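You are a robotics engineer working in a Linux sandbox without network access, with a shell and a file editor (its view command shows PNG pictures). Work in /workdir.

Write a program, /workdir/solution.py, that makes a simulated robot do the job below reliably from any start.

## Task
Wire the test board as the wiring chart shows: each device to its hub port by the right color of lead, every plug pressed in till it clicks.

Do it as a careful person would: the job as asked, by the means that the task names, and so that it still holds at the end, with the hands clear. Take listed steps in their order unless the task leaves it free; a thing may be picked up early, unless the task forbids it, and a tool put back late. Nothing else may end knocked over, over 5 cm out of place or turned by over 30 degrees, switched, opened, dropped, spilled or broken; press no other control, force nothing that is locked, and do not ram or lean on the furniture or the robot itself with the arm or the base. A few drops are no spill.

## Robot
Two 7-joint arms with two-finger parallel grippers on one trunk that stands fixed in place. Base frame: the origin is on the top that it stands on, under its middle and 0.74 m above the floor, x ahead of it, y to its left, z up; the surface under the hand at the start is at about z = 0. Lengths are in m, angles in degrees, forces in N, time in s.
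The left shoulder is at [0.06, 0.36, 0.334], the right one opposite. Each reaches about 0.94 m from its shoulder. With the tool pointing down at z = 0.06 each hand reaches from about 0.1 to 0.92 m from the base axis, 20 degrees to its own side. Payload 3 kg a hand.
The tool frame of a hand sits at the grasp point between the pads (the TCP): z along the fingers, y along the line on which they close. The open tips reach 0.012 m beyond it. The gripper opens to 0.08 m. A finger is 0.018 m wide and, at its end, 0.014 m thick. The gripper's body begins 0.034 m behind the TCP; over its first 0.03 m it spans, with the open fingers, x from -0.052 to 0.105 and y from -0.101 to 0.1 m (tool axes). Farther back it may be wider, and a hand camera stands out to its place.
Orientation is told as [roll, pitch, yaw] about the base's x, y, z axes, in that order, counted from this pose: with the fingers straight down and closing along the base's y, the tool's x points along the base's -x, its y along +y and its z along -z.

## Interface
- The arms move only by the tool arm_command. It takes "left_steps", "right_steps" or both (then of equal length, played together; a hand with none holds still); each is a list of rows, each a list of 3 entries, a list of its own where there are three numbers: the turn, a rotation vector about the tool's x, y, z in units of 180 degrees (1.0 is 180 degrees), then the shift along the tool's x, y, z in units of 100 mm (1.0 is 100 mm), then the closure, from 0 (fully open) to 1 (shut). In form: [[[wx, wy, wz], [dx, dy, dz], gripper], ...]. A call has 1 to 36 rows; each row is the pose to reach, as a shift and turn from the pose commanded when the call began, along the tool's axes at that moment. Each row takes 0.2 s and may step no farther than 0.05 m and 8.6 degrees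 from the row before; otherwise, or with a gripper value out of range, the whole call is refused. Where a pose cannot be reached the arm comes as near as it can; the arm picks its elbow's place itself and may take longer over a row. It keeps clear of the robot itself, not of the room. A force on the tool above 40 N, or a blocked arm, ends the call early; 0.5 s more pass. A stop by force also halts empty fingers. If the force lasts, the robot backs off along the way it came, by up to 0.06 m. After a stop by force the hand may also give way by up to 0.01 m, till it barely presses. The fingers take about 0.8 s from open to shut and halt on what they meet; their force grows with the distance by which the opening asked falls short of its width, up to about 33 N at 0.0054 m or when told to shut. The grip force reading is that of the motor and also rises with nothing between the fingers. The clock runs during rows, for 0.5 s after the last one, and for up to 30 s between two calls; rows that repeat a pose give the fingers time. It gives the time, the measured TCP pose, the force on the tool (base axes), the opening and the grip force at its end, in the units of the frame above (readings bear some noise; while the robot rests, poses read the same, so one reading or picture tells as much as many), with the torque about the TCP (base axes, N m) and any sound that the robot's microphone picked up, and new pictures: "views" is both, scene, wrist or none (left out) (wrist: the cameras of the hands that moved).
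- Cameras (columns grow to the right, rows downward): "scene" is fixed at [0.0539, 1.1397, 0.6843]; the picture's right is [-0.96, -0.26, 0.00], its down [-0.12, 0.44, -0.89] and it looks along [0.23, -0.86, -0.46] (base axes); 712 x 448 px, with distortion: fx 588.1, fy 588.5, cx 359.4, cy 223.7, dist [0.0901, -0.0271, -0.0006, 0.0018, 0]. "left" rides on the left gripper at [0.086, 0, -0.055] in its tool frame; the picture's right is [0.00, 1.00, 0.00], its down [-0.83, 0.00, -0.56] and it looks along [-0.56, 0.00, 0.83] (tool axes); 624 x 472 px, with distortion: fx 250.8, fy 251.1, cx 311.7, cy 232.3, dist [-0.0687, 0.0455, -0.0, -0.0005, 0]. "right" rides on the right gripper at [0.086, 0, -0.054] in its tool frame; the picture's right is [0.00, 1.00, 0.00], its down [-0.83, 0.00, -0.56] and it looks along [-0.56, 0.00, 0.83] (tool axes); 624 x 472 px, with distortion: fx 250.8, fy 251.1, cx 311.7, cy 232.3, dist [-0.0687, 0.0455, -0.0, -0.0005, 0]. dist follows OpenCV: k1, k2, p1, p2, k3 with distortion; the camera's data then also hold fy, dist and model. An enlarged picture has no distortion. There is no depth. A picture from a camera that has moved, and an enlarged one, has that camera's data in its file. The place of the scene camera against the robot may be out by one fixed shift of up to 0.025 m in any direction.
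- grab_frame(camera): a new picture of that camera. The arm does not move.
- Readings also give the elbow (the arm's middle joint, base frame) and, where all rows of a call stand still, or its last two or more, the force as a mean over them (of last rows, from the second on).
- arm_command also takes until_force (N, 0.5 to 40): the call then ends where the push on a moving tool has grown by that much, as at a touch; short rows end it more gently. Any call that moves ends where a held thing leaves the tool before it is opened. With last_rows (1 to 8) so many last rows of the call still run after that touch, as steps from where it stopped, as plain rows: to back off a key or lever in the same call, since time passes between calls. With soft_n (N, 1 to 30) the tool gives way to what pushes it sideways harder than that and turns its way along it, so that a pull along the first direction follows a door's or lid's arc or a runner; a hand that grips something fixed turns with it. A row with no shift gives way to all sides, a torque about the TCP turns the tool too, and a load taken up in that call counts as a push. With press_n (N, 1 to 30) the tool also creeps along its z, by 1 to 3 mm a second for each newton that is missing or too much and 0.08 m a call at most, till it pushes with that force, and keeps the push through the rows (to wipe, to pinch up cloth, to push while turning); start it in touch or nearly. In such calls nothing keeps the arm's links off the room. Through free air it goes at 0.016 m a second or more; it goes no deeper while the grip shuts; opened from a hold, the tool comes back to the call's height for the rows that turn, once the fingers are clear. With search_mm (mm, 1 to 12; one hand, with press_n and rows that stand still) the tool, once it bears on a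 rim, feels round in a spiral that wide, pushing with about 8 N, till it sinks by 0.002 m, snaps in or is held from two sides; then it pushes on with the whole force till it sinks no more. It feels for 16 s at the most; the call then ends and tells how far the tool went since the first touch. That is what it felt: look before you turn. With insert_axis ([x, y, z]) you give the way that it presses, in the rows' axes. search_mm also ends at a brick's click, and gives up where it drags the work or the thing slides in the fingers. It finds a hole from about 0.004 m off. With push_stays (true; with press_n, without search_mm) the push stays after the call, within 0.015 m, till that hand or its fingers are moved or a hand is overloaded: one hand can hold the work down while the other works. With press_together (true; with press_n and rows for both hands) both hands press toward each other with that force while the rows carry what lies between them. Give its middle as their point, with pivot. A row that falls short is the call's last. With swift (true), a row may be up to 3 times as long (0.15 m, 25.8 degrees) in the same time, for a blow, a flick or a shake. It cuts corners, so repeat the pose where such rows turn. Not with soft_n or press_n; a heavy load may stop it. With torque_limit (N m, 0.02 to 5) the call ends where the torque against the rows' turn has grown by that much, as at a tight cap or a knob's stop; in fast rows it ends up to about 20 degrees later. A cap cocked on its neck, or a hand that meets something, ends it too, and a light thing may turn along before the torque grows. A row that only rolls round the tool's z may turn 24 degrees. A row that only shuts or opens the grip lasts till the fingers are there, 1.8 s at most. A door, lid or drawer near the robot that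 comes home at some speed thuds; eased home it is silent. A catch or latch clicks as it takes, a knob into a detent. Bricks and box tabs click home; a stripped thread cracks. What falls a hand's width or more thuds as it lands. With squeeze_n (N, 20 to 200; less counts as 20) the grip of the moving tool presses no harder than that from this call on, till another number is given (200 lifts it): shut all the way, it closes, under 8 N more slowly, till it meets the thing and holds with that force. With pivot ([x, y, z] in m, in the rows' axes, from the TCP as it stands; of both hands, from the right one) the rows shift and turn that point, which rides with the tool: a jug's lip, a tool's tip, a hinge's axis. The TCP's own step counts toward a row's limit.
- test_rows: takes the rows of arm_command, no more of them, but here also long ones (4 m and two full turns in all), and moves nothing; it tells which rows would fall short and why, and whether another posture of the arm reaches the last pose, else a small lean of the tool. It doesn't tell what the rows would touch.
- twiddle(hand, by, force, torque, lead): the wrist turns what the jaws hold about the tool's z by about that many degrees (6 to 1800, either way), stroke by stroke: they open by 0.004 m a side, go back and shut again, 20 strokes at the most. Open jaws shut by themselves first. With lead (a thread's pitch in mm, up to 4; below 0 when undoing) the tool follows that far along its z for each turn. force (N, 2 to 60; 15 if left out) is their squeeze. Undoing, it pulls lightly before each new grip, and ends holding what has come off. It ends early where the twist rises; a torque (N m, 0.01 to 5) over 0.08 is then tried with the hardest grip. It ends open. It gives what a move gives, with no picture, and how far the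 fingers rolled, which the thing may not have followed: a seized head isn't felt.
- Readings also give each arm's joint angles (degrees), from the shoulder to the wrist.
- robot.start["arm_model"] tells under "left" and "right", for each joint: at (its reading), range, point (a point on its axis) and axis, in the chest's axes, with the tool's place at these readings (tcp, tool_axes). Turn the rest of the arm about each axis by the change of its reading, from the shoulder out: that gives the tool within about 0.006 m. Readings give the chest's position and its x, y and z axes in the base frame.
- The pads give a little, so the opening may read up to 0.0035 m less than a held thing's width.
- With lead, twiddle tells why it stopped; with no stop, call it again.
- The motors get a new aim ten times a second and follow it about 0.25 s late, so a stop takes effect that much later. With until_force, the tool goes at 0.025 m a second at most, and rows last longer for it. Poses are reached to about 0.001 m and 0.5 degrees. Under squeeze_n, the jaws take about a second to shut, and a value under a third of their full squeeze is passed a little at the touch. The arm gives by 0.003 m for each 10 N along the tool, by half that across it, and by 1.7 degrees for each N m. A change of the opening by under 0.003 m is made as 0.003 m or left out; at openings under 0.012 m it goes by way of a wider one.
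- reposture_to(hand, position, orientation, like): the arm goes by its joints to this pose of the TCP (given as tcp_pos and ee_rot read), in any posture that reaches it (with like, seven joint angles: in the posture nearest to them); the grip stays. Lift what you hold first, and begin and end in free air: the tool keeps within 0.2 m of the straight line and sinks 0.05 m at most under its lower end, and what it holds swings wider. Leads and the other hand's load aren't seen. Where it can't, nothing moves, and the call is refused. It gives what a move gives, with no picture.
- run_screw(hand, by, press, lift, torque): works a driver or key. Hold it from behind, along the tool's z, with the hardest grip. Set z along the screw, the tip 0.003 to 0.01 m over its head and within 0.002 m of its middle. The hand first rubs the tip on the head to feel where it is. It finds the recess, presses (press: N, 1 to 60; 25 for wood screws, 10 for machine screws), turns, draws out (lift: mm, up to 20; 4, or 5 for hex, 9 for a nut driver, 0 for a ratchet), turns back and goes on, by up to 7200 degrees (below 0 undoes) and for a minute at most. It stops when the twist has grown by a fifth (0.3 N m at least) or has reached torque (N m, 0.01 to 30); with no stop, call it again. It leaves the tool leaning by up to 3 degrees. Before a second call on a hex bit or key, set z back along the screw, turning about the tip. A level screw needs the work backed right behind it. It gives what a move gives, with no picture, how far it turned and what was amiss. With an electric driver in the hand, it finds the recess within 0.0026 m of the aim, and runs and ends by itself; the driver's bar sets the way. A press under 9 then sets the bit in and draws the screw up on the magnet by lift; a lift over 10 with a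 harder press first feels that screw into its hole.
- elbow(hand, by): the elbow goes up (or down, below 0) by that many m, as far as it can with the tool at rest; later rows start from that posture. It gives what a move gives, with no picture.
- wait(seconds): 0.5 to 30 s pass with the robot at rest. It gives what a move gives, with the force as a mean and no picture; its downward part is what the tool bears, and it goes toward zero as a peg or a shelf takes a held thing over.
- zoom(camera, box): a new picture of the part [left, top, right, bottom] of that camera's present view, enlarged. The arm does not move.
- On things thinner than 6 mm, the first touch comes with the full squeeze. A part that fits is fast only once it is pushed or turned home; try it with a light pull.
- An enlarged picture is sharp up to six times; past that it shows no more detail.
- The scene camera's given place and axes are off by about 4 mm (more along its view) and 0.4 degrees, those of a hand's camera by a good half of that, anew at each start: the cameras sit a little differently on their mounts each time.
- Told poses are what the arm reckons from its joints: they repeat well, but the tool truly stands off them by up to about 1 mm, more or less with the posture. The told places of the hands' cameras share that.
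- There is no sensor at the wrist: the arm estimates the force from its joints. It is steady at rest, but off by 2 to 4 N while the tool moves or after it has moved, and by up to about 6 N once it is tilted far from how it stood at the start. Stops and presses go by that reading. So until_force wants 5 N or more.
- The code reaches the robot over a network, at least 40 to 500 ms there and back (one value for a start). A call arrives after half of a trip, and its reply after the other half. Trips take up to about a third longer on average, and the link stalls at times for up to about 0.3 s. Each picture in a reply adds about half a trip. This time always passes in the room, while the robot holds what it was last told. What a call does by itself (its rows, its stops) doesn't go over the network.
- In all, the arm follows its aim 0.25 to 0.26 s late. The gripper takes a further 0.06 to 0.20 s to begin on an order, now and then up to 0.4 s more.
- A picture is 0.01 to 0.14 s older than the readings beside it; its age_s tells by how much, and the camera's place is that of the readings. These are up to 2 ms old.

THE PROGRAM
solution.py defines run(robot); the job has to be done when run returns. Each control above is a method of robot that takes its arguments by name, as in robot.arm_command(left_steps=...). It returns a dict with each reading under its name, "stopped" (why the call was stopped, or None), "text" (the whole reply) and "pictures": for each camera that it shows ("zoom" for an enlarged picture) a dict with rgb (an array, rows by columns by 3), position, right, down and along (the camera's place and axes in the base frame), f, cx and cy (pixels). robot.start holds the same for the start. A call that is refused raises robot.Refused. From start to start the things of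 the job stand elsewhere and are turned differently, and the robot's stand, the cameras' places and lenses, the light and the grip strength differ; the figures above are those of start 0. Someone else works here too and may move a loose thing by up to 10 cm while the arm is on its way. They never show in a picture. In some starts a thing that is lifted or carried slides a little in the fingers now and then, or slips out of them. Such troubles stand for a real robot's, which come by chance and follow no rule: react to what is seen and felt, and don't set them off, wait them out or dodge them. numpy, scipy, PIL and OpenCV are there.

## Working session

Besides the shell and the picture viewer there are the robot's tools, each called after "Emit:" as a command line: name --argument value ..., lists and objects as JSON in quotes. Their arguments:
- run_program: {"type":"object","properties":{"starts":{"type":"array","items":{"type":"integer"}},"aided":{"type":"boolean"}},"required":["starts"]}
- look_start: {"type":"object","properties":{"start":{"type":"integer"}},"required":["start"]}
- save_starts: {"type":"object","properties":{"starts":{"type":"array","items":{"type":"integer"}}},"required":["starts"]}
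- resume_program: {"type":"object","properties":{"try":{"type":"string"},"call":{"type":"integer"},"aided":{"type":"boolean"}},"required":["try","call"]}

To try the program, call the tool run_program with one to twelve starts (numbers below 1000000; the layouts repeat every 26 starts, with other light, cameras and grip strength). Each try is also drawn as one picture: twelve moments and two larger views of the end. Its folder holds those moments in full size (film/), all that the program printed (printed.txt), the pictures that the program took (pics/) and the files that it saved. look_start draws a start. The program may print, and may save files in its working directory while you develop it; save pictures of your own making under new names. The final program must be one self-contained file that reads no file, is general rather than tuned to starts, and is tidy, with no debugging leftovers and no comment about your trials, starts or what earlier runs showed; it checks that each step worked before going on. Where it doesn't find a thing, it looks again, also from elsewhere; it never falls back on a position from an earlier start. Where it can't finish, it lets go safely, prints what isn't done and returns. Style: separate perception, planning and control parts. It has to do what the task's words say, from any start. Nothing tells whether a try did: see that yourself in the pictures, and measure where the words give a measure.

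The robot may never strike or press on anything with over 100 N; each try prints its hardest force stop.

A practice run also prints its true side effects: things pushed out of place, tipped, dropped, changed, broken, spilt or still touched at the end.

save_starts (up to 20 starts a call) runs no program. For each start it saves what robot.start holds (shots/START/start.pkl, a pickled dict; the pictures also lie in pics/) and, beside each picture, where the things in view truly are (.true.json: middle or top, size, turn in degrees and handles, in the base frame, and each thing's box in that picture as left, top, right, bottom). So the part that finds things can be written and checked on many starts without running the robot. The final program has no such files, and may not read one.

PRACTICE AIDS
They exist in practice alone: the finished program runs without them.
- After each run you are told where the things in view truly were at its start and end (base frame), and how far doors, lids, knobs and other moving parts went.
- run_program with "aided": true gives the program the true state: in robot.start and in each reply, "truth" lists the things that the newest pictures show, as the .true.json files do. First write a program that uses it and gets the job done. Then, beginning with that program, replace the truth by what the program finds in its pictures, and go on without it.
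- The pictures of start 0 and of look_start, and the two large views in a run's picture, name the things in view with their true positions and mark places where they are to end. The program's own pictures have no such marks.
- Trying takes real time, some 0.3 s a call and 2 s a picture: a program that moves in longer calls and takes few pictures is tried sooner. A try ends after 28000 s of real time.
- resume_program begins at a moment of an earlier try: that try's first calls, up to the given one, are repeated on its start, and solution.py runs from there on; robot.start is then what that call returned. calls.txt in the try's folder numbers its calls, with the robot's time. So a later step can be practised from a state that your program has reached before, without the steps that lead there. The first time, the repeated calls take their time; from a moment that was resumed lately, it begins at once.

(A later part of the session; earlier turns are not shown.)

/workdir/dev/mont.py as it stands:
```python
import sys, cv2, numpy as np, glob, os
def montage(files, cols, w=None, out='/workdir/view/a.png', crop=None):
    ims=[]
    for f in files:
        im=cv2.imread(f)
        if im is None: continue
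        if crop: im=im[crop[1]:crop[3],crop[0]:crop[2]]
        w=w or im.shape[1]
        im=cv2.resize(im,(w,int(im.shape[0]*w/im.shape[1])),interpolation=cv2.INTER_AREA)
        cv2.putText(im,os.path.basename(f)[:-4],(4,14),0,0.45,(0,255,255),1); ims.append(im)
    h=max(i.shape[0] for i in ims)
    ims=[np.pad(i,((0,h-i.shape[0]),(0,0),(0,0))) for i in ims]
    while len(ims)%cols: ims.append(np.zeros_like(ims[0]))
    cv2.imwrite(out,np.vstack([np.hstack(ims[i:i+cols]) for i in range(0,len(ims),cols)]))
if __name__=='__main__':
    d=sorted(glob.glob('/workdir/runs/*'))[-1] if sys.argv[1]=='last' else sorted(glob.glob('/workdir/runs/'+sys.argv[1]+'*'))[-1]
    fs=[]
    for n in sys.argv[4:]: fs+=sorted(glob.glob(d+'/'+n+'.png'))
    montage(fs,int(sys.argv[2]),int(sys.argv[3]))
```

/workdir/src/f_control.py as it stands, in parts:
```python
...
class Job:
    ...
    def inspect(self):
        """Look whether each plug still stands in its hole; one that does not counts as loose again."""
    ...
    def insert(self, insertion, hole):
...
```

```bash
cd /workdir; cat src/c_perception.py
```

```text
# ======================================================================================
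# Perception
# ======================================================================================

class Picture:
    """A camera picture with its geometry.

    `mount` corrects the camera's told pose; `blockers` are balls that may block its view.
    """

    def __init__(self, data, gains=(1.0, 1.0, 1.0), mount=np.eye(4), blockers=np.zeros((0, 4))):
        self.blockers = blockers
        self.rgb = data["rgb"].astype(np.float32) * np.float32(gains)
        told = Rotation.from_matrix(np.column_stack([data["right"], data["down"], data["along"]]))
        self.told_pose = pose_of(told.as_matrix(), data["position"])
        self.pose = self.told_pose @ mount
        self.focal = np.array([data["f"], data.get("fy", data["f"])])
        self.centre = np.array([data["cx"], data["cy"]])
        self.distortion = np.array(data.get("dist", np.zeros(5)), float)
        self.size = np.array(self.rgb.shape[1::-1])

    @property
    def position(self):
        return self.pose[:3, 3]

    def seen_from(self, frame):
        """The same picture, with the camera's pose given in another frame."""
        picture = copy(self)
        picture.pose = np.linalg.inv(frame) @ self.pose
        return picture

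    def project(self, points, pose=None):
        local = unplace(self.pose if pose is None else pose, points)
        x, y = np.moveaxis(np.clip(local[..., :2] / np.maximum(local[..., 2:], 1e-3), -3, 3), -1, 0)
        k1, k2, p1, p2, k3 = self.distortion
        r2 = x * x + y * y
        radial = 1 + r2 * (k1 + r2 * (k2 + r2 * k3))
        return np.stack([x * radial + 2 * p1 * x * y + p2 * (r2 + 2 * x * x),
                         y * radial + 2 * p2 * x * y + p1 * (r2 + 2 * y * y)], -1) * self.focal + self.centre

    def shows(self, points, border=0):
        pixels = self.project(points)
        return np.all((pixels >= border) & (pixels <= self.size - 1 - border), axis=-1)

    def sees(self, points, border=15):
        """Whether points are in the picture, with nothing of the robot in front of them."""
        sight, centres = np.reshape(points, (-1, 3)) - self.position, self.blockers[:, :3] - self.position
        shares = np.clip(sight @ centres.T / np.sum(sight * sight, axis=1, keepdims=True), 0, 1)
        misses = np.linalg.norm(shares[..., None] * sight[:, None] - centres, axis=-1)
        return self.shows(points, border) & np.all(misses > self.blockers[:, 3], axis=1)

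    def undistorted(self, pixels):
        """Where the pixels' rays pass the plane one unit in front of the camera."""
        matrix = np.array([[self.focal[0], 0, self.centre[0]], [0, self.focal[1], self.centre[1]], [0, 0, 1]])
        return cv2.undistortPoints(np.reshape(pixels, (-1, 1, 2)).astype(float), matrix, self.distortion)[:, 0]

    def rays(self, pixels):
        ideal = self.undistorted(pixels)
        return unit(np.column_stack([ideal, np.ones(len(ideal))])) @ self.pose[:3, :3].T

    def on_level(self, pixels, height):
        rays = self.rays(pixels)
        return self.position + rays * ((height - self.position[2]) / np.minimum(rays[:, 2:], -1e-3))

    def sample(self, image, points):
        """What a per-pixel image holds at a two-dimensional array of points in space."""
        pixels = self.project(points).astype(np.float32)
        return cv2.remap(image, pixels, None, cv2.INTER_LINEAR, borderValue=0)

    def without(self, image, outlines, margin=2):
        """The image with the convex bodies around these point sets blanked out."""
        image, (rows, columns) = image.copy(), np.nonzero(image)
        if len(rows) == 0:
            return image
        ideal, shares = self.undistorted(np.column_stack([columns, rows])), np.linspace(0, 1, 41)[:, None, None, None]
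        for points in outlines:
            edges = unplace(self.pose, (shares * points[:, None] + (1 - shares) * points[None]).reshape(-1, 3))
            edges = edges[edges[:, 2] > 0.005]
            if len(np.unique(edges.round(4), axis=0)) > 2:
                hidden = depth_inside(convex_outline(edges[:, :2] / edges[:, 2:]), ideal) > -margin / self.focal[0]
                image[rows[hidden], columns[hidden]] = 0
        return image

    def tint(self, hue, tolerance=20):
        """How strongly each pixel has this hue: its chroma, or 0 for another hue or for grey."""
        found, saturation, value = cv2.split(cv2.cvtColor(self.rgb, cv2.COLOR_RGB2HSV))
        off = np.abs((found - hue + 180) % 360 - 180)
        gate = np.clip((tolerance - off) / 5, 0, 1) * np.clip((saturation - 0.12) / 0.1, 0, 1)
        return (saturation * value * gate).astype(np.float32)

    def lead_tint(self, colour):
        warm = colour in ("red", "yellow")  # these lie close to the hues of the hub and of the room
        dark = colour in ("green", "purple")
        return self.tint(LEAD_HUES[colour], 14 if warm else 23) * (1.3 if dark else 1.0)


def convex_outline(points):
    return points[cv2.convexHull(np.float32(points), returnPoints=False)[:, 0]]


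def depth_inside(outline, points):
    """How far points of a plane lie inside a convex outline; negative outside."""
    edges = np.roll(outline, -1, axis=0) - outline
    inward = unit(edges[:, ::-1] * [-1, 1])
    return np.min(points @ inward.T - np.sum(outline * inward, axis=1), axis=1)


def level_grid(centre, half_size, step):
    """A level square of points; rows run along x and columns along y."""
    xs, ys = (np.arange(-round(half / step), round(half / step) + 1) * step for half in np.broadcast_to(half_size, 2))
    return np.stack(np.meshgrid(xs, ys, [0.0], indexing="ij"), -1)[:, :, 0] + centre


def blobs(mask, least_area):
    count, labels, stats, _ = cv2.connectedComponentsWithStats(mask.astype(np.uint8))
    return [labels == i for i in range(1, count) if stats[i, cv2.CC_STAT_AREA] >= least_area]


def opened(mask, width):
    disc = cv2.getStructuringElement(cv2.MORPH_ELLIPSE, (width, width))
    return cv2.morphologyEx(mask.astype(np.uint8), cv2.MORPH_OPEN, disc)


def white_balance(picture):
    """Channel gains that make the bench top grey and give it a brightness of 80."""
    grid = level_grid([0.3, 0.0, 0.0], (0.2, 0.5), 0.01)
    colours = picture.sample(picture.rgb, grid)[picture.shows(grid, 2)]
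    return 80 / np.maximum(np.median(colours, axis=0), 1)


def orange_bars(picture, height):
    """Long orange things, taken to lie at this height: middle, direction, length and width."""
    bars = []
    mask = cv2.morphologyEx(np.uint8(picture.tint(HUB_HUE, 12) > 70), cv2.MORPH_CLOSE, np.ones((5, 5)))
    for blob in blobs(opened(mask, 3), 150):
        outline = max(cv2.findContours(blob.astype(np.uint8), cv2.RETR_EXTERNAL, cv2.CHAIN_APPROX_NONE)[0], key=len)
        points = picture.on_level(outline, height)
        middle, (length, width), direction = cv2.minAreaRect(np.float32(points[:, :2] * 1000))
        if length < width:
            length, width, direction = width, length, direction + 90
        bars.append((np.append(np.array(middle) / 1000, height), direction, length / 1000, width / 1000))
    return bars


def find_board(picture):
    """The board's rough pose, from the orange hub and the teal sensor beside it."""
    teal = picture.tint(SENSOR_HUE, 18)
    for middle, direction, length, width in orange_bars(picture, Board.FACE_HEIGHT):
        if abs(length - Board.HUB_SIZE[1]) > 0.03 or abs(width - Board.HUB_SIZE[0]) > 0.025:
            continue
        for yaw in (direction - 90, direction + 90):
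            board = Board(middle + 0.0085 * heading(yaw), (yaw + 180) % 360 - 180)
            face = place(board.pose, level_grid([0.09, 0.0, 0.0], (0.03, 0.02), 0.004))
            if np.mean(picture.sample(teal, face) > 25) > 0.4:
                return board
    return None


def ring_response(picture, centre, reach, step):
    """How much like a socket's metal ring the picture looks, on a grid around centre."""
    rim = Board.RING_RADII[0] + 0.003
    radius = np.linalg.norm(level_grid(np.zeros(3), rim, step), axis=-1)
    grid = level_grid(centre, reach + rim, step)
    patch = picture.sample(picture.rgb, grid)
    response = 0
    for ring in Board.RING_RADII:
        offset = (radius - ring) / 0.0006
        kernel = offset * np.exp(-offset ** 2 / 2) / np.maximum(radius, step)
        kernel = np.where(kernel > 0, kernel / kernel[kernel > 0].sum(), -kernel / kernel[kernel < 0].sum())
        response = response + np.linalg.norm(cv2.filter2D(patch, -1, kernel.astype(np.float32)), axis=-1)
    cut = len(radius) // 2
    return response[cut:-cut, cut:-cut], grid[cut:-cut, cut:-cut]


def find_rings(picture, board, reach=0.014):
    """The pixels of the sockets that the picture shows clearly, by their number on the board."""
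    step, found = 0.0004, {}
    for hole, centre in enumerate(board.holes):
        if not picture.shows(centre, 20):
            continue
        response, grid = ring_response(picture, centre, reach, step)
        row, column = np.unravel_index(np.argmax(response), response.shape)
        if min(row, column) == 0 or max(row, column) == len(response) - 1 or response[row, column] < 60:
            continue
        point = grid[row, column].copy()
        for axis, (a, b, c) in enumerate((response[row - 1:row + 2, column], response[row, column - 1:column + 2])):
            point[axis] += step * (a - c) / (2 * (a - 2 * b + c) - 1e-9)
        found[hole] = picture.project(point)
    return found


def calibrate(sightings, board):
    """Fit the board's pose and one camera's mount to rings seen from several poses.

    Returns the board, the mount and the misses of the rings, in pixels.
    """
    def unpack(x):
        mount = pose_of(Rotation.from_rotvec(x[4:7]).as_matrix(), x[7:])
        return Board(x[:3], np.degrees(x[3])), mount

    def misses(x):
        fitted, mount = unpack(x)
        return np.vstack([picture.project(fitted.holes[list(rings)], picture.told_pose @ mount) - list(rings.values())
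                          for picture, rings in sightings])

    def residuals(x):
        errors = misses(x).ravel() / 0.4
        expected = np.r_[(x[2] - Board.FACE_HEIGHT) / 0.0005, x[4:7] / 0.004, x[7:] / 0.002]
        return np.r_[errors / (1 + (errors / 2) ** 2) ** 0.375, expected]

    start = np.r_[board.pose[:3, 3], np.radians(board.yaw), np.zeros(6)]
    x = least_squares(residuals, start, x_scale=0.001).x
    return (*unpack(x), np.linalg.norm(misses(x), axis=1))


def find_chart(picture):
    """The chart's pose, from the hub that is drawn on it."""
    (y0, z0), (y1, z1) = Chart.BAR
    orange = cv2.GaussianBlur(np.clip(picture.tint(HUB_HUE, 12) / 80, 0, 1), (0, 0), 1.0)
    face = np.stack(np.meshgrid(np.arange(y0 - 0.02, y1 + 0.02, 0.003), np.arange(z0 - 0.012, z1 + 0.012, 0.002)), -1)
    inside = np.all((face > [y0, z0]) & (face < [y1, z1]), axis=-1)

    def mismatch(x):
        return (picture.sample(orange, Chart(*x).on_face(face).reshape(*inside.shape, 3)) - inside).ravel()

    for middle, direction, length, _ in orange_bars(picture, (z0 + z1) / 2):
        if abs(length - (y1 - y0)) > 0.04:
            continue
        yaw = direction + 90 if heading(direction + 90) @ (middle - picture.position) > 0 else direction - 90
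        x = np.append((middle - Chart(0, 0, yaw).on_face([0, (z0 + z1) / 2])[0])[:2], yaw)
        for _ in range(8):
            steps = np.diag([0.001, 0.001, 0.3])
            slopes = np.column_stack([(mismatch(x + step) - mismatch(x - step)) / 2 for step in steps])
            x = x - steps @ np.clip(np.linalg.lstsq(slopes, mismatch(x), rcond=None)[0], -4, 4)
        if np.mean(mismatch(x) ** 2) < 0.2:
            return Chart(*x)
    return None


def read_chart(picture, chart):
    """The wires that the chart asks for: each colour has one dot on a device and one on a port."""
    spot = np.array(list(product((-0.002, 0.0, 0.002), repeat=2)))
    tints = [picture.lead_tint(colour) for colour in LEAD_HUES]
    places = []
    for dots in (Chart.DEVICE_DOTS, Chart.PORT_DOTS):
        points = np.array([chart.on_face(spot + dot) for dot in dots])
        strength = np.array([np.minimum(picture.sample(tint, points), 50).mean(axis=1) for tint in tints])
        colours, chosen = linear_sum_assignment(-strength)
        if strength[colours, chosen].min() < 20:
            return None
        places.append(chosen)
    return [Wire(colour, int(device), int(port)) for colour, device, port in zip(LEAD_HUES, *places)]


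def find_bins(picture, hidden):
    """Points on the rims of the parts bins: red things that are far bigger than a plug."""
    grid = level_grid([0.4, 0.0, 0.06], (0.4, 0.7), 0.002)
    red = picture.sample(picture.without(picture.lead_tint("red"), hidden), grid) > 40
    rims = np.vstack([np.zeros((0, 3))] + [grid[blob] for blob in blobs(opened(red, 5), 300)])
    return np.unique(np.round(rims / 0.02), axis=0) * 0.02


def plug_template(yaw, step):
    """A plug seen from above, for matching: coloured body and boot, none of it on nut and pin."""
    grid = level_grid(np.zeros(3), 0.034, step)
    behind, aside = BODY_MIDDLE - grid @ heading(yaw), np.abs(grid @ heading(yaw + 90))
    radius = np.interp(behind, [0.0195, 0.02, 0.0395, 0.043, 0.053, 0.062, 0.0625],
                       [-1, 0.007, 0.007, 0.0045, 0.003, 0.0015, -1])
    body = aside < radius
    around = (aside > np.maximum(radius, -0.003) + 0.002) & (aside < 0.014) & (behind > 0.008) & (behind < 0.056)
    return ((body * 1.0 - around * 0.7) / body.sum()).astype(np.float32)


def spot_plugs(picture, tint, centre, half_size, height=PLUG_RADIUS):
    """Plug-shaped patches in a tint image, taken to lie level at this height; the best first."""
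    step, reach = 0.001, 50
    grid = level_grid([centre[0], centre[1], height], np.add(half_size, reach * step), step)
    top = np.clip(picture.sample(tint, grid) / 45 - 0.3, 0, 1)
    yaws = np.arange(0, 360, 15)
    templates = [plug_template(yaw, step) for yaw in yaws]
    found = []
    for blob in blobs(opened(top > 0.6, 9), 60):
        cells = np.argwhere(blob)
        if len(cells) > 2500:
            continue
        window = tuple(slice(max(low - reach, 0), high + reach) for low, high in zip(cells.min(0), cells.max(0)))
        scores = np.array([cv2.filter2D(top[window], -1, template) for template in templates]) * blob[window]
        while scores.max() > 0.45:
            k, row, column = np.unravel_index(np.argmax(scores), scores.shape)
            middle = grid[window][row, column]
            found.append(Plug(middle + BODY_MIDDLE * heading(yaws[k]), heading(yaws[k]), float(scores.max())))
            scores[:, np.linalg.norm(grid[window] - middle, axis=-1) < 0.014] = 0
    return sorted(found, key=lambda plug: -plug.match)


def plug_outlines(picture, plug):
    """The outline of each part of a plug in the picture, the farthest part first."""
    side = axes_from(plug.axis, picture.position - plug.middle + 1e-6)
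    angles = np.linspace(0, 2 * np.pi, 16, endpoint=False)
    circle = np.column_stack([np.cos(angles), np.sin(angles)]) @ side[:, :2].T * 1.01
    camera = (plug.tip - picture.position) @ plug.axis
    outlines = []
    for front, back, front_radius, back_radius, coloured in sorted(
            PLUG_PARTS, key=lambda part: -max(part[0] - camera, camera - part[1])):
        pixels = picture.project(np.vstack([plug.at(front) + front_radius * circle, plug.at(back) + back_radius * circle]))
        outlines.append((convex_outline(pixels), coloured))
    return outlines


def plug_cover(picture, plug, pixels, blur):
    """The share of each pixel that the plug's coloured part would fill."""
    inside = np.full(len(pixels), -np.inf)
    for outline, coloured in plug_outlines(picture, plug):
        depth = depth_inside(outline, pixels)
        inside = np.maximum(inside, depth) if coloured else np.minimum(inside, -depth)
    return 0.5 + 0.5 * np.tanh(0.8 * inside / blur)


def plug_evidence(picture, tint, plug, blur_width):
    """Pixels around a plug's expected place, how coloured they are, and the blur in pixels."""
    scale = picture.focal[0] / unplace(picture.pose, plug.middle)[2]
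    blur, margin = max(blur_width * scale, 0.7), (0.003 + 2 * blur_width) * scale
    ends = picture.project(plug.at(np.array([0.014, 0.050])))
    pad = PLUG_RADIUS * scale * 1.3 + margin
    low, high = np.maximum(ends.min(0) - pad, 0), np.minimum(ends.max(0) + pad, picture.size - 1)
    stride = max(int(0.0007 * scale), 1)
    pixels = np.mgrid[int(low[0]):int(high[0]):stride, int(low[1]):int(high[1]):stride].reshape(2, -1).T
    if len(pixels) < 50:
        return None
    ahead = Plug(plug.tip + 0.002 * plug.axis, plug.axis)
    near = np.max([depth_inside(outline, pixels) for outline, _ in plug_outlines(picture, ahead)], axis=0) > -margin
    cable = unit(ends[1] - ends[0])
    pixels = pixels[near & ((pixels - ends[1]) @ cable < margin + PLUG_RADIUS * scale * abs(
        unit(plug.middle - picture.position) @ plug.axis))]
    inside = plug_cover(picture, plug, pixels, blur) > 0.6
    if inside.sum() < 10:
        return None
    level = max(np.percentile(tint[pixels[inside, 1], pixels[inside, 0]], 60), 20)
    share = cv2.GaussianBlur(np.clip(tint / (0.7 * level), 0, 1), (0, 0), max(blur * blur - 0.5, 0.01) ** 0.5)
    return pixels, share[pixels[:, 1], pixels[:, 0]], blur


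def fit_plug(views, guess, side, spread, anchor=None):
    """Fit a plug's pose to (picture, tint) pairs.

    The pose is expected to differ from `anchor` (or the guess) by about `spread`: shifts along
    `side`, across it and along the plug, then tilts toward `side` and across it.
    """
    anchor = anchor or guess
    frame = axes_from(anchor.axis, side)
    sizes = np.array([0.001, 0.001, 0.001, 3.0, 3.0])
    spread = np.asarray(spread, float) / sizes

    def plug_at(x):
        axis = unit(frame @ np.append(np.radians(x[3:] * sizes[3:]), 1))
        return Plug(anchor.middle + frame @ (x[:3] * sizes[:3]) + BODY_MIDDLE * axis, axis)

    def errors(x, evidence):
        plug = plug_at(x)
        return [plug_cover(picture, plug, pixels, blur) - share for picture, (pixels, share, blur) in evidence]

    lean = guess.axis @ frame
    x = np.r_[(guess.middle - anchor.middle) @ frame, np.degrees(lean[:2] / max(lean[2], 0.3))] / sizes
    for blur_width, rounds in ((0.002, 4), (0.001, 3), (0.0005, 4)):
        evidence = [(picture, plug_evidence(picture, tint, plug_at(x), blur_width)) for picture, tint in views]
        if any(seen is None for _, seen in evidence):
            return Plug(guess.tip, guess.axis, 0.0)
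        for _ in range(rounds):
            now = errors(x, evidence)
            weights = np.concatenate([np.sqrt(3000 / len(e) / (1 + (e / 0.35) ** 2)) for e in now])
            now = np.concatenate(now)
            slopes = np.column_stack([(np.concatenate(errors(x + 0.1 * e, evidence)) - now) / 0.1 for e in np.eye(5)])
            system = np.vstack([slopes * weights[:, None], np.diag(1 / spread), 0.3 * np.eye(5)])
            target = np.r_[now * weights, x / spread, np.zeros(5)]
            x = x - np.clip(np.linalg.lstsq(system, target, rcond=None)[0], -3, 3)
    plug = plug_at(x)
    overlaps = []
    for picture, (pixels, share, blur) in evidence:
        cover = plug_cover(picture, plug, pixels, blur)
        overlaps.append(np.minimum(cover, share).sum() / np.maximum(cover, share).sum())
    plug.match = float(min(overlaps))
    return plug


def cable_points(picture, tint, centre, half_size, plugs):
    """Places on the table where a lead of this tint lies, apart from the given plugs."""
    tint = picture.without(tint, [plug.outline() for plug in plugs])
    grid = level_grid([centre[0], centre[1], CABLE_RADIUS], half_size, 0.001)
    points = grid[picture.sample(tint, grid) > 22]
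    return flat(np.unique(np.round(points / 0.004), axis=0) * 0.004) + CABLE_RADIUS * UP


def between_pads(plug, grip):
    """A plug in tool axes, once the closing fingers have centred it at `grip` behind its tip."""
    axis = unit(plug.axis * [1, 0, 1])
    return Plug(plug.at(grip) * [1, 0, 1] + grip * axis, axis)


def fit_held_plug(pictures, colour, expected, tool, trusted=False):
    """Fit a plug between the pads: it may have slid and turned in the plane between them.

    One picture tells little about tilt, so a trusted tilt is kept unless the picture is clearly against it.
    """
    views = [(picture, picture.lead_tint(colour)) for picture in pictures]
    side = np.cross(tool[:3, 1], expected.axis)
    best = expected
    for pitch, slide in product((0, -25, 25), (0.0, -0.008, 0.008)):
        moved = pose_of(turn(tool[:3, 1], pitch), tool[:3, 3] + slide * expected.axis) @ pose_of(np.eye(3), -tool[:3, 3])
        plug = fit_plug(views, expected.placed(moved), side, (0.002, 0.0003, 0.002, 6, 0.5), expected)
        best = plug if best is expected or plug.match > best.match + 0.02 else best
        if best.match > 0.8:
            break
    if trusted:
        steady = fit_plug(views, expected, side, (0.0002, 0.0003, 0.002, 0.5, 0.5))
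        best = steady if steady.match > best.match - 0.035 else best
    if len(pictures) == 1:  # nor does it tell much about the distance from the camera
        ray = unit(best.middle - pictures[0].position)
        best = Plug(best.tip - ray * ((best.middle - expected.middle) @ ray), best.axis, best.match)
    return best


def find_hanging_plug(picture, colour, nut, facing, doubt):
    """A plug that hangs with its nut near this point, seen by a camera that faces it from the side.

    A kinked cable may hold it tilted toward the camera or away.  That is hard to see, so a fit
    that is tilted by 30 degrees has to match better by `doubt`.
    """
    views = [(picture, 2 * picture.lead_tint(colour))]  # a plug's side gets about half the light that its top does
    wall = pose_of(axes_from(-facing, -UP), nut)
    expected, fits = Plug(nut - NUT_GRIP * UP, -UP), []
    for depth in (0.0, 0.025, -0.025):
        for spot in spot_plugs(picture.seen_from(wall), views[0][1], np.zeros(3), 0.06, depth)[:3]:
            if spot.axis[0] > 0.7:
                fits.append(fit_plug(views, spot.placed(wall), facing, (0.02, 0.02, 0.02, 0.5, 8), expected))
        if any(plug.match > 0.8 for plug in fits):
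            break
    plumb = max(fits, key=lambda plug: plug.match, default=None)
    if plumb is None:
        return None
    options = [(plumb.match, plumb)]
    for tilt in (-30, -15, 15, 30, 45):
        axis = unit(plumb.axis + np.tan(np.radians(tilt)) * facing)
        plug = fit_plug(views, Plug(plumb.middle + BODY_MIDDLE * axis, axis), facing, (0.02, 0.02, 0.02, 0.5, 15))
        options.append((plug.match - doubt * abs(tilt) / 30, plug))
    score, plug = max(options, key=lambda option: option[0])
    return plug if score > 0.7 else None


def lead_image(bench, picture, colour):
    """The tint of a lead's colour, without the other things that have it too."""
    alike = {"red": (Board.KNOBS[0], Board.KNOBS[2]), "yellow": (Board.HUB, Board.DEVICES[0], Board.KNOBS[1], Board.KNOBS[3])}
    hidden = bench.board.outlines(alike.get(colour, ())) + [bench.chart.outline()]
    hidden += [bench.seated_plug(hole).outline() for hole in bench.seated if bench.seated[hole] == colour]
    return picture.without(picture.lead_tint(colour), hidden)


def fit_lying_plug(bench, picture, tint, spot):
    """Fit a plug to a patch of the picture: level on whatever is under it, or else propped up."""
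    for height in (Board.FACE_HEIGHT, Board.FACE_HEIGHT + Board.PLATE[1][2], 0.0):
        middle = picture.on_level(picture.project(spot.middle), height + PLUG_RADIUS)[0]
        if bench.height_under(middle) > height - 0.001:
            break
    level = fit_plug([(picture, tint)], Plug(middle + BODY_MIDDLE * spot.axis, spot.axis), UP, (0.0002, 0.01, 0.01, 0.5, 20))
    if level.match > 0.7:
        return level
    propped = fit_plug([(picture, tint)], level, UP, (0.003, 0.01, 0.01, 15, 20))
    return propped if propped.match > level.match + 0.1 and min(propped.tip[2], propped.middle[2]) > 0 else level


def note_leads(bench, picture, centre, half_size):
    """Bring what is known of the loose plugs and cables up to date, in a square around centre."""
    def out_of_sight(points):
        return ~picture.sees(points) | (np.abs(np.reshape(points, (-1, 3)) - centre)[:, :2].max(axis=1) > half_size)

    def is_new(plug, known):
        return all(np.linalg.norm(other.at(np.linspace(0, 0.07, 15)) - plug.middle, axis=1).min() > 0.011 for other in known)

    for colour in LEAD_HUES:
        count = 2 - list(bench.seated.values()).count(colour)
        if count == 0:
            continue
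        tint, plugs = lead_image(bench, picture, colour), []
        for spot in spot_plugs(picture, tint, centre, half_size):
            if len(plugs) < count and spot.match > 0.55 and bench.has_room_for(spot.middle) and is_new(spot, plugs):
                plug = fit_lying_plug(bench, picture, tint, spot)
                if plug.match > 0.62 and picture.sees(plug.middle)[0] and is_new(plug, plugs):
                    plugs.append(plug)
        unseen = [plug for plug in bench.loose[colour] if out_of_sight(plug.middle)[0] and is_new(plug, plugs)]
        bench.loose[colour] = (plugs + unseen)[:count]
        cable = cable_points(picture, tint, centre, half_size, bench.loose[colour])
        bench.cables[colour] = np.vstack([cable[bench.has_room_for(cable)], bench.cables[colour][out_of_sight(bench.cables[colour])]])


def cable_at_hole(picture, bench, hole, colour, held):
    """Where cables seem to lie on a socket or beside it, counted from its middle."""
    grid = level_grid(bench.board.holes[hole] + CABLE_RADIUS * UP, 0.024, 0.001)
    plugs = [bench.seated_plug(seated).outline() for seated in bench.seated] + [held.outline()]
    points = [np.zeros((0, 3))]
    for seen in set(bench.seated.values()) | {colour}:
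        if (seen, hole) != ("yellow", bench.board.device_hole(0)):  # that device is yellow itself
            points.append(grid[picture.sample(picture.without(picture.lead_tint(seen), plugs), grid) > 35])
    return flat(np.vstack(points) - bench.board.holes[hole])


def shows_seated(picture, bench, hole):
    """Whether the picture has the right colour where the body of a seated plug should be."""
    body = bench.seated_plug(hole).middle + box_grid([-0.005, -0.005, -0.007], [0.005, 0.005, 0.007], 0.0025)
    return np.mean(picture.sample(picture.lead_tint(bench.seated[hole]), body[None]) > 12) > 0.45


def note_bins(bench, picture):
    rims = find_bins(picture, bench.board.outlines(Board.KNOBS) + [bench.chart.outline()])
    bench.bins = np.unique(np.vstack([bench.bins, rims]), axis=0)
```

```bash
cd /workdir; ls runs | tail -22; for d in runs/035*; do echo $d; grep -n "pop" $d/log.txt | cut -c1-260; done; echo; grep -l "pop" runs/0[23]*/log.txt
```

```text
033_start24
033_start5
034_start100
034_start101
034_start102
034_start103
034_start104
034_start105
034_start106
034_start107
034_start108
034_start109
034_start110
034_start111
035_start10
035_start11
035_start22
035_start23
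035_start25
035_start3
035_start8
035_start9
runs/035_start10
615:584 t1146 arm r [0.3314, -0.0764, 0.1524] [38, -6, 9, 157, -2, 29, -132] F [0.7, -0.6, -2.7] gap 0.0238   heard: pop
runs/035_start11
692:673 t1299 arm r [0.4039, -0.1931, 0.3053] [12, -11, -5, 139, 38, 85, -85] F [-0.2, 0.4, -1.2] gap 0.0365   heard: pop
runs/035_start22
runs/035_start23
runs/035_start25
runs/035_start3
runs/035_start8
runs/035_start9

runs/035_start10/log.txt
runs/035_start11/log.txt
```

```bash
cd /workdir; sed -n 575,640p runs/035_start10/log.txt | cut -c1-230; echo ======; sed -n 660,700p runs/035_start11/log.txt | cut -c1-230
```

```text
549 t1074 rep l [0.3793, -0.1006, 0.2416] [41, 12, 3, 121, 52, 62, -92] F [3.0, -2.3, -1.3] gap 0.0132   
550 t1076 rep l [0.3607, -0.0204, 0.2449] [35, -2, 1, 144, 81, 61, -95] F [2.8, -3.1, -0.8] gap 0.0132   
551 t1079 rep r [0.3493, -0.28, 0.3967] [-6, -41, -1, 149, 34, 89, 44] F [-2.3, -2.6, -1.3] gap 0.0356   
552 t1081 rep r [0.3953, -0.0945, 0.2937] [18, -10, 1, 142, 56, 75, 94] F [-1.9, -2.3, 0.1] gap 0.0356   
    pic 95 right call 554
    pic 96 left call 556
    held left green m0.70 tip [12.2 -1.4  8.5] axis [ 0.981 -0.01  -0.195] err [-0.4  1.1  1.1] tilt 57/56.7
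557 t1087 arm r [0.3835, -0.0797, 0.2767] [19, -9, 2, 144, 60, 72, 92] F [-2.5, -2.8, -0.4] gap 0.0356   
558 t1090 arm r [0.3654, -0.0461, 0.2539] [22, -7, 5, 146, 66, 67, 90] F [-1.1, -4.7, 3.2] gap 0.0356 {'until_force': 10}  
559 t1092 arm r [0.3659, -0.0465, 0.2534] [22, -7, 5, 146, 66, 67, 90] F [0.4, -3.8, 1.3] gap 0.0139   
560 t1093 arm l [0.3607, -0.0205, 0.2447] [35, -2, 1, 144, 81, 61, -95] F [2.0, -1.4, -0.5] gap 0.0363   
561 t1095 arm l [0.3878, 0.045, 0.2833] [29, -8, -5, 145, 71, 68, -91] F [1.5, -1.9, -0.7] gap 0.0363   
    pic 97 left call 563
    pic 98 right call 565
    held right green m0.76 tip [-1.3 -0.5 36.2] axis [-0.027 -0.014  1.   ] err [-0.4  0.8  0.4] tilt 57/56.2
STEP call 565 t1098 green {'right': (array([-1.3, -0.5, 36.2]), array([-0.03, -0.01,  1.  ]))} {0: 'blue', 8: 'blue', 10: 'purple', 4: 'purple', 7: 'yellow', 3: 'yellow', 5: 'green'}
566 t1104 rep l [0.3271, 0.3338, 0.4355] [-14, -50, -4, 149, 30, 94, -65] F [3.5, -1.6, 0.3] gap 0.0363   
567 t1105 rep l [0.2729, 0.5884, 0.5701] [-44, -40, -2, 120, -1, 100, -44] F [-0.1, -0.2, 0.0] gap 0.0363   
568 t1109 rep r [0.3499, -0.0601, 0.2532] [34, -12, 3, 144, 30, 59, 5] F [-2.1, -1.9, -1.9] gap 0.0139   
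569 t1112 rep r [0.3355, -0.0737, 0.1689] [41, -7, 5, 154, 6, 37, -92] F [-1.1, -1.1, -0.9] gap 0.0139   
570 t1114 rep r [0.3302, -0.0784, 0.1195] [42, 0, 4, 158, -4, 22, -130] F [-0.6, -0.1, -1.5] gap 0.0139   
571 t1116 arm r [0.3315, -0.0795, 0.0927] [41, 5, 4, 158, -7, 17, -128] F [0.0, -1.2, -1.1] gap 0.0139 {'until_force': 15}  
    pic 99 right call 573
    held right green m0.93 tip [-1.9 -0.2 35.4] axis [-0.027 -0.013  1.   ] err [ 0.6  0.3 -0.2] tilt 2/0.1
    cable 199 0.005
    sweep (array([-0.015 , -0.0054, -0.    ]), array([0.0188, 0.0068, 0.    ]))
574 t1119 arm r [0.3173, -0.0855, 0.0916] [42, 4, 4, 160, -7, 16, -127] F [1.2, -0.2, -2.5] gap 0.0139   
575 t1122 arm r [0.3174, -0.0845, 0.0697] [42, 8, 3, 160, -10, 12, -124] F [0.0, 0.2, -1.1] gap 0.0139 {'until_force': 5} stopped in row 10 (right hand): the force on the tool change stopped in row 10 (right hand): the force on th
    level 0.0001
576 t1123 arm r [0.3172, -0.0846, 0.0706] [42, 8, 3, 160, -10, 12, -124] F [0.1, -0.1, -1.2] gap 0.0139   
577 t1126 arm r [0.3511, -0.073, 0.0708] [40, 11, 4, 154, -10, 14, -127] F [-1.5, -1.7, -2.1] gap 0.0139 {'until_force': 10}  
578 t1128 arm r [0.3322, -0.0796, 0.0749] [40, 9, 4, 157, -10, 14, -126] F [0.4, 0.0, -1.6] gap 0.0139   
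579 t1129 arm r [0.3331, -0.0788, 0.0748] [40, 9, 4, 157, -10, 14, -126] F [0.5, -0.5, -1.2] gap 0.0139 {'until_force': 15}  
580 t1130 arm r [0.3329, -0.0793, 0.0692] [40, 10, 4, 157, -11, 12, -125] F [-0.1, -1.7, -1.0] gap 0.0139 {'until_force': 6} stopped in row 4 (right hand): the force on the tool changed stopped in row 4 (right hand): the force on 
    touch 0.0101
581 t1140 arm r [0.3336, -0.079, 0.0631] [40, 11, 4, 156, -12, 13, -125] F [0.7, -2.3, -0.6] gap 0.0139 {'press_n': 15, 'search_mm': 5} stopped in row 3 (right hand): it sank and bears again, or i the right tool went since the fir
    searched 0.004 [ 0.0013 -0.0003 -0.004 ]
582 t1142 arm r [0.3338, -0.0794, 0.0587] [39, 12, 4, 156, -12, 12, -125] F [-2.7, -7.2, 15.8] gap 0.0139   heard: snap
    pressed -0.0004 [-2.7, -7.2, 15.8] snap
583 t1144 arm r [0.334, -0.079, 0.0599] [39, 12, 5, 157, -12, 11, -126] F [0.7, -1.4, 0.1] gap 0.0238   
584 t1146 arm r [0.3314, -0.0764, 0.1524] [38, -6, 9, 157, -2, 29, -132] F [0.7, -0.6, -2.7] gap 0.0238   heard: pop
STEP call 584 t1146 green {} {0: 'blue', 8: 'blue', 10: 'purple', 4: 'purple', 7: 'yellow', 3: 'yellow', 5: 'green', 9: 'green'}
    fetch ['8.5 red right [0.311 0.309] 0', '10.1 red right [0.339 0.272] 0', '10.5 red left [0.338 0.274] 0', '11.0 red right [0.331 0.308] 1']
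585 t1150 arm r [0.3315, -0.0764, 0.1522] [38, -6, 9, 157, -2, 29, -132] F [0.9, -0.6, -2.7] gap 0.0356   
586 t1156 rep r [0.3142, 0.2359, 0.1702] [45, 31, 25, 103, -18, 51, 48] F [0.5, -1.1, -2.9] gap 0.0356   
587 t1158 rep r [0.3112, 0.3084, 0.134] [47, 46, 28, 85, -25, 55, 92] F [-0.1, -1.5, -0.9] gap 0.0356   
    pic 100 right call 589
590 t1161 arm r [0.3124, 0.3061, 0.0578] [48, 53, 26, 84, -28, 49, 88] F [0.8, -1.0, -2.7] gap 0.0356   
    pic 101 right call 592
    near red m0.70 tip [300.2 307.3   9.8] axis [-0.995  0.068 -0.071] err [-0.4  0.5  2.7] tilt 96/85.9
593 t1164 arm r [0.311, 0.3067, 0.0372] [49, 56, 25, 83, -28, 47, 88] F [-0.7, -0.6, -2.1] gap 0.0356   
594 t1166 arm r [0.3111, 0.3069, 0.0159] [50, 58, 24, 82, -29, 46, 88] F [0.1, -0.3, -1.0] gap 0.0356 {'until_force': 9}  
595 t1168 arm r [0.3111, 0.3069, 0.016] [50, 58, 24, 82, -29, 46, 88] F [0.1, -0.3, -1.0] gap 0.0135   
596 t1169 arm r [0.3111, 0.3064, 0.0283] [50, 56, 25, 83, -28, 47, 88] F [-0.2, 0.2, -2.7] gap 0.0135   
597 t1171 arm r [0.3115, 0.3065, 0.0861] [48, 50, 26, 85, -26, 51, 87] F [-0.3, -0.8, -2.9] gap 0.0135   
    pic 102 right call 599
    held right red m0.76 tip [12.3  0.5  4.1] axis [ 0.997  0.003 -0.074] err [-1.4 -0.1  1. ] tilt 96/94.4
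STEP call 599 t1172 red {'right': (array([12.3,  0.5,  4.1]), array([ 1.  ,  0.  , -0.07]))} {0: 'blue', 8: 'blue', 10: 'purple', 4: 'purple', 7: 'yellow', 3: 'yellow', 5: 'green', 9: 'green'}
600 t1179 arm l [0.2727, 0.5883, 0.5696] [-44, -40, -2, 120, -1, 100, -44] F [1.0, -0.9, 1.1] gap 0.0742   
601 t1180 rep r [0.3899, 0.3068, 0.268] [46, 43, 27, 69, -20, 73, 78] F [-0.5, -0.2, -2.2] gap 0.0135   
602 t1182 rep r [0.3116, 0.3063, 0.41] [53, 34, 26, 62, -14, 87, 79] F [0.1, 0.2, -2.4] gap 0.0135   
603 t1185 rep r [0.368, -0.0415, 0.7359] [40, 3, 6, 50, 0, 127, 31] F [0.3, 0.0, -1.3] gap 0.0135   
604 t1188 rep l [0.4725, 0.155, 0.5086] [4, 1, 4, 97, 39, 117, -100] F [1.5, -2.8, -1.1] gap 0.0742   
605 t1190 rep l [0.4645, -0.0153, 0.4854] [23, 28, 3, 70, 53, 131, -122] F [2.3, -2.7, -0.8] gap 0.0742   
    pic 103 left call 608
    hanging red m0.88 tip [ 10.1  -6.3 -23.7] axis [ 1.    -0.015 -0.002] err [0.9 0.4 1.4] tilt 3/0.8
======
640 t1250 rep r [0.3866, -0.2068, 0.1704] [23, -12, 0, 158, 7, 41, -60] F [-1.5, 0.8, -0.4] gap 0.0446   
    pic 113 right call 642
643 t1254 arm r [0.3864, -0.2066, 0.1703] [23, -12, 1, 158, 7, 40, -60] F [-1.5, 0.9, -0.4] gap 0.0476   
644 t1255 arm r [0.3701, -0.2043, 0.0973] [25, 0, 1, 161, 11, 26, -65] F [-2.3, 2.0, -2.0] gap 0.0476   
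    pic 114 right call 646
    near purple m0.81 tip [ 367.8 -213.9   41. ] axis [ 0.349 -0.936 -0.037] err [-0.4  1.   1. ] tilt 90/87.9
647 t1258 arm r [0.3686, -0.2041, 0.0724] [25, 5, 2, 161, 13, 21, -68] F [-0.4, 0.3, 0.1] gap 0.0476   
648 t1260 arm r [0.3642, -0.2033, 0.0529] [25, 9, 3, 161, 15, 17, -69] F [-1.9, -0.8, -0.1] gap 0.0476 {'until_force': 9}  
    pic 115 right call 650
    keep 0.7772 [-0.0086 -0.0004  0.    ]
651 t1263 arm r [0.3565, -0.2041, 0.0528] [25, 9, 4, 162, 16, 16, -69] F [-1.5, 1.4, -0.8] gap 0.0476 {'until_force': 9}  
    pic 116 right call 653
    keep 0.751 [-0.0022  0.0011 -0.    ]
654 t1267 arm r [0.3562, -0.2041, 0.0527] [25, 9, 4, 162, 16, 16, -69] F [-0.9, 0.8, -1.1] gap 0.0137   
655 t1268 arm r [0.3562, -0.2044, 0.0646] [25, 6, 3, 162, 14, 19, -68] F [-2.3, 1.4, 0.0] gap 0.0137   
656 t1270 arm r [0.3646, -0.2049, 0.1222] [24, -6, 2, 162, 10, 31, -65] F [-1.9, 0.3, -1.2] gap 0.0137   
    pic 117 right call 658
    held right purple m0.68 tip [10.   0.5  8.8] axis [ 0.999 -0.015 -0.052] err [-0.5 -1.1  1.2] tilt 91/92.7
STEP call 658 t1271 purple {'right': (array([10. ,  0.5,  8.8]), array([ 1.  , -0.01, -0.05]))} {5: 'green', 9: 'green', 4: 'purple', 1: 'red', 6: 'red', 0: 'blue', 8: 'blue'}
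659 t1274 arm l [0.2722, 0.5877, 0.5703] [-44, -40, -2, 120, -1, 100, -44] F [2.6, -1.0, -0.5] gap 0.036   
660 t1276 rep r [0.3635, -0.1772, 0.2408] [21, -18, 1, 151, 23, 64, -68] F [-4.8, 3.7, -9.3] gap 0.0137   
661 t1278 rep r [0.3637, -0.1458, 0.2503] [16, -11, 0, 148, 45, 74, -87] F [-4.3, 0.9, -8.6] gap 0.0137   
662 t1280 rep l [0.331, 0.2639, 0.4292] [-6, -53, -1, 154, 39, 87, 26] F [4.3, 1.2, -2.2] gap 0.036   
663 t1282 rep l [0.3832, -0.0212, 0.3048] [32, -7, 2, 142, 80, 62, 80] F [3.6, 2.1, -1.4] gap 0.036   
664 t1284 rep l [0.3904, -0.061, 0.2868] [33, 0, 4, 136, 83, 61, 90] F [2.0, 0.6, -1.6] gap 0.036   
    pic 118 left call 666
    pic 119 right call 668
    held right purple m0.52 tip [ 9.3  1.3 10.4] axis [ 0.999 -0.034 -0.002] err [-1.6 -1.1  1. ] tilt 62/61.7
669 t1290 arm l [0.3806, -0.082, 0.2782] [35, 2, 6, 135, 82, 57, 92] F [3.3, 1.0, -0.2] gap 0.036   
670 t1293 arm l [0.3666, -0.1186, 0.2578] [38, 6, 8, 132, 86, 53, 90] F [3.8, 3.4, -0.2] gap 0.036 {'until_force': 10}  
671 t1295 arm l [0.367, -0.1182, 0.2568] [38, 6, 8, 132, 86, 52, 90] F [5.6, 3.7, -2.5] gap 0.014   
672 t1297 arm r [0.3627, -0.1467, 0.2509] [16, -11, 0, 148, 45, 74, -87] F [-1.7, 1.0, -3.7] gap 0.0363   
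673 t1299 arm r [0.4039, -0.1931, 0.3053] [12, -11, -5, 139, 38, 85, -85] F [-0.2, 0.4, -1.2] gap 0.0365   heard: pop
    pic 120 right call 675
    pic 121 left call 677
    held left purple m0.69 tip [ 2.2  1.2 35.5] axis [ 0.005 -0.002  1.   ] err [-0.8 -1.   2.1] tilt 62/61.5
STEP call 677 t1301 purple {'left': (array([ 2.2,  1.2, 35.5]), array([ 0., -0.,  1.]))} {5: 'green', 9: 'green', 4: 'purple', 1: 'red', 6: 'red', 0: 'blue', 8: 'blue'}
678 t1307 rep r [0.3131, -0.4644, 0.4871] [-32, -44, 0, 134, 12, 101, -59] F [0.7, 0.1, -1.1] gap 0.0365   
679 t1309 rep r [0.2727, -0.5884, 0.5701] [-45, -40, -2, 120, -1, 100, -44] F [-1.4, 1.0, -0.3] gap 0.0365   
680 t1314 rep l [0.3472, -0.1968, 0.2381] [49, 20, 8, 109, 33, 55, -44] F [2.1, 2.1, -0.4] gap 0.014   
681 t1318 rep l [0.3324, -0.2565, 0.1189] [66, 37, 1, 98, -1, 46, -158] F [0.9, 0.1, -0.5] gap 0.014   
```

```bash
cd /workdir; ls runs/035_start10 | grep -v '^p[0-9]' | head -40; ls runs/035_start10/film; python3 -c "
import sys; sys.path.insert(0,'/workdir/dev')
from mont import montage
import inspect; print(inspect.getsource(montage))
"
```

```text
bench.pkl
calls.txt
film
film.png
log.txt
pics
pics.pkl
printed.txt
solution.py
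step044.pkl
step058.pkl
step077.pkl
step104.pkl
step114.pkl
step147.pkl
step166.pkl
step179.pkl
step196.pkl
step216.pkl
step246.pkl
step249.pkl
step279.pkl
step296.pkl
step308.pkl
step325.pkl
step345.pkl
step373.pkl
step383.pkl
step415.pkl
step433.pkl
step452.pkl
step470.pkl
step490.pkl
step518.pkl
step521.pkl
step548.pkl
step565.pkl
step584.pkl
step599.pkl
step621.pkl
00_0s.png
01_38s.png
02_98s.png
03_144s.png
04_213s.png
05_362s.png
06_502s.png
07_779s.png
08_912s.png
09_1066s.png
10_1314s.png
11_1478s.png
def montage(files, cols, w=None, out='/workdir/view/a.png', crop=None):
    ims=[]
    for f in files:
        im=cv2.imread(f)
        if im is None: continue
        if crop: im=im[crop[1]:crop[3],crop[0]:crop[2]]
        w=w or im.shape[1]
        im=cv2.resize(im,(w,int(im.shape[0]*w/im.shape[1])),interpolation=cv2.INTER_AREA)
        cv2.putText(im,os.path.basename(f)[:-4],(4,14),0,0.45,(0,255,255),1); ims.append(im)
    h=max(i.shape[0] for i in ims)
    ims=[np.pad(i,((0,h-i.shape[0]),(0,0),(0,0))) for i in ims]
    while len(ims)%cols: ims.append(np.zeros_like(ims[0]))
    cv2.imwrite(out,np.vstack([np.hstack(ims[i:i+cols]) for i in range(0,len(ims),cols)]))
```

```bash
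cd /workdir; python3 -c "
import sys; sys.path.insert(0,'/workdir/dev')
from mont import montage
import glob
d='runs/035_start10/'
ps=sorted(glob.glob(d+'p[0-9]*.png'))
montage([d+'p097.png',d+'p098.png',d+'p099.png',ps[-1]],2)
"; tail -5 runs/035_start10/log.txt | cut -c1-200
```

```text
744 t1472 rep l [0.3303, 0.0196, 0.4203] [45, -16, 2, 122, 11, 85, 44] F [2.0, -0.4, 0.5] gap 0.0363   
    pic 125 left call 746
    SETBACK end
747 t1475 rep l [0.299, 0.322, 0.4997] [3, -53, 1, 137, 6, 100, 4] F [1.2, -0.1, 0.6] gap 0.0363   
748 t1478 rep l [0.2723, 0.5886, 0.5701] [-45, -40, -1, 120, -1, 100, -44] F [0.9, -0.1, -0.2] gap 0.0363   
```

View /workdir/view/a.png

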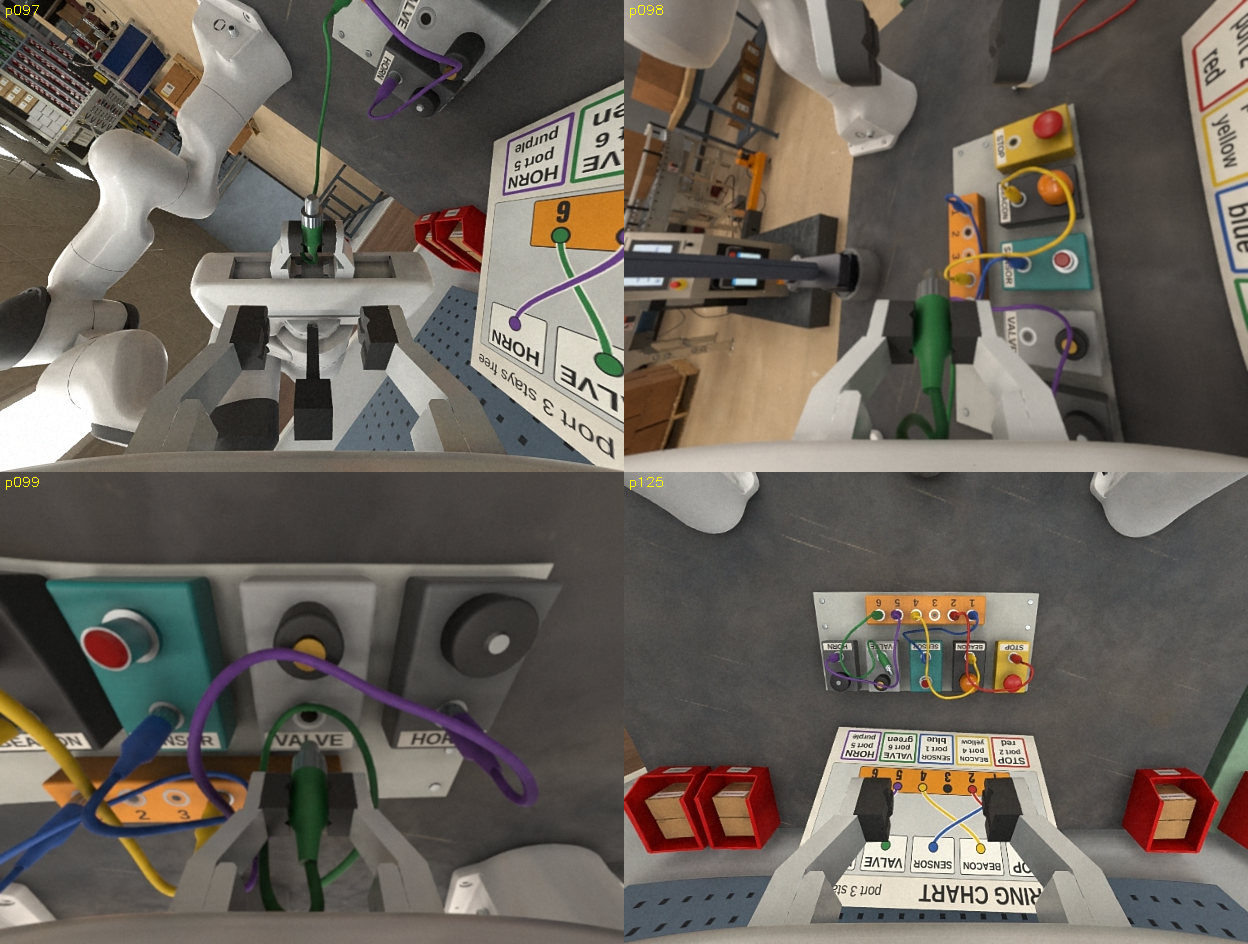

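```bash
cd /workdir; cat dev/lay.py; grep -c . runs/035_start11/log.txt; grep -n "SETBACK\|STEP" runs/035_start11/log.txt | tail -14 | cut -c1-200; cat runs/035_start11/printed.txt | tail -20
```

```text
import sys,pickle,json,time,glob
exec(''.join(open(f).read() for f in sorted(glob.glob('/workdir/src/[a-e]_*.py'))))
np.set_printoptions(precision=3,suppress=True,linewidth=170)
def layout(i):
    s=pickle.load(open(f'/workdir/shots/{i}/start.pkl','rb'))
    T=[]
    for c in ('scene','left','right'):
        for t in json.load(open(f'/workdir/shots/{i}/pics/000_{c}.true.json'))['things']:
            if not any(u['name']==t['name'] and u.get('centre')==t.get('centre') for u in T): T.append(t)
    return s,T
def rundir(prefix): return sorted(glob.glob('/workdir/runs/'+prefix+'*'),key=lambda d:(d[:17],len(d)))[-1] if prefix!='last' else sorted(glob.glob('/workdir/runs/*'))[-1]
def load_pic(d,k):
    m=pickle.load(open(d+'/pics.pkl','rb'))[k]; data=dict(m['data'],rgb=cv2.imread(d+'/p%03d.png'%k)[:,:,::-1])
    p=Picture(data,m['gains'],m['mount'],m['blockers']); p.meta=m; return p
def load_bench(d,name='bench.pkl'):
    D=pickle.load(open(d+'/'+name,'rb')); b=Bench(); b.board=Board(*D['board']); b.chart=Chart(0,0,0); b.chart.pose=D['chart']; b.bins=D['bins']; b.seated=D['seated']; b.cables=D['cables']
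    b.loose={c:[Plug(*p) for p in v] for c,v in D['loose'].items()}
    return b,D
1090
985:    SETBACK no plug can be picked up
986:STEP call 955 t1826 None {} {5: 'green', 9: 'green', 1: 'red', 6: 'red', 0: 'blue', 8: 'blue', 10: 'purple', 3: 'yellow', 7: 'yellow'}
999:    SETBACK the purple plug is not where the left hand can pick it up
1002:STEP call 971 t1852 purple {} {5: 'green', 9: 'green', 1: 'red', 6: 'red', 0: 'blue', 8: 'blue', 10: 'purple', 3: 'yellow', 7: 'yellow'}
1015:    SETBACK no plug can be picked up
1016:STEP call 984 t1874 None {} {5: 'green', 9: 'green', 1: 'red', 6: 'red', 0: 'blue', 8: 'blue', 10: 'purple', 3: 'yellow', 7: 'yellow'}
1028:    SETBACK no plug can be picked up
1029:STEP call 996 t1892 None {} {5: 'green', 9: 'green', 1: 'red', 6: 'red', 0: 'blue', 8: 'blue', 10: 'purple', 3: 'yellow', 7: 'yellow'}
1052:    SETBACK the purple plug is not where the left hand can pick it up
1055:STEP call 1024 t1939 purple {} {5: 'green', 9: 'green', 1: 'red', 6: 'red', 0: 'blue', 8: 'blue', 10: 'purple', 3: 'yellow', 7: 'yellow'}
1069:    SETBACK the purple plug is not where the left hand can pick it up
1072:STEP call 1041 t1966 purple {} {5: 'green', 9: 'green', 1: 'red', 6: 'red', 0: 'blue', 8: 'blue', 10: 'purple', 3: 'yellow', 7: 'yellow'}
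1085:    SETBACK no plug can be picked up
1088:    SETBACK end
Setback: the purple plug is not where the left hand can pick it up
Setback: the purple plug is not where the right hand can pick it up
Setback: the blue plug slipped out of the left hand
Setback: the yellow plug has slid in the left hand
Setback: a purple plug is no longer in its hole
Setback: no plug can be picked up
Setback: no plug can be picked up
Setback: the purple plug is not where the left hand can pick it up
Setback: no plug can be picked up
Setback: no plug can be picked up
Setback: the purple plug is not where the left hand can pick it up
Setback: the purple plug is not where the left hand can pick it up
Setback: no plug can be picked up
Stopped: end
Done: red lead from device 1 to port 2.
Done: yellow lead from device 2 to port 4.
Done: green lead from device 4 to port 6.
Done: blue lead from device 3 to port 1.
Not done: purple lead from device 5 to port 5.
calls 1059 pics 184 cpu 256 seated 9
```

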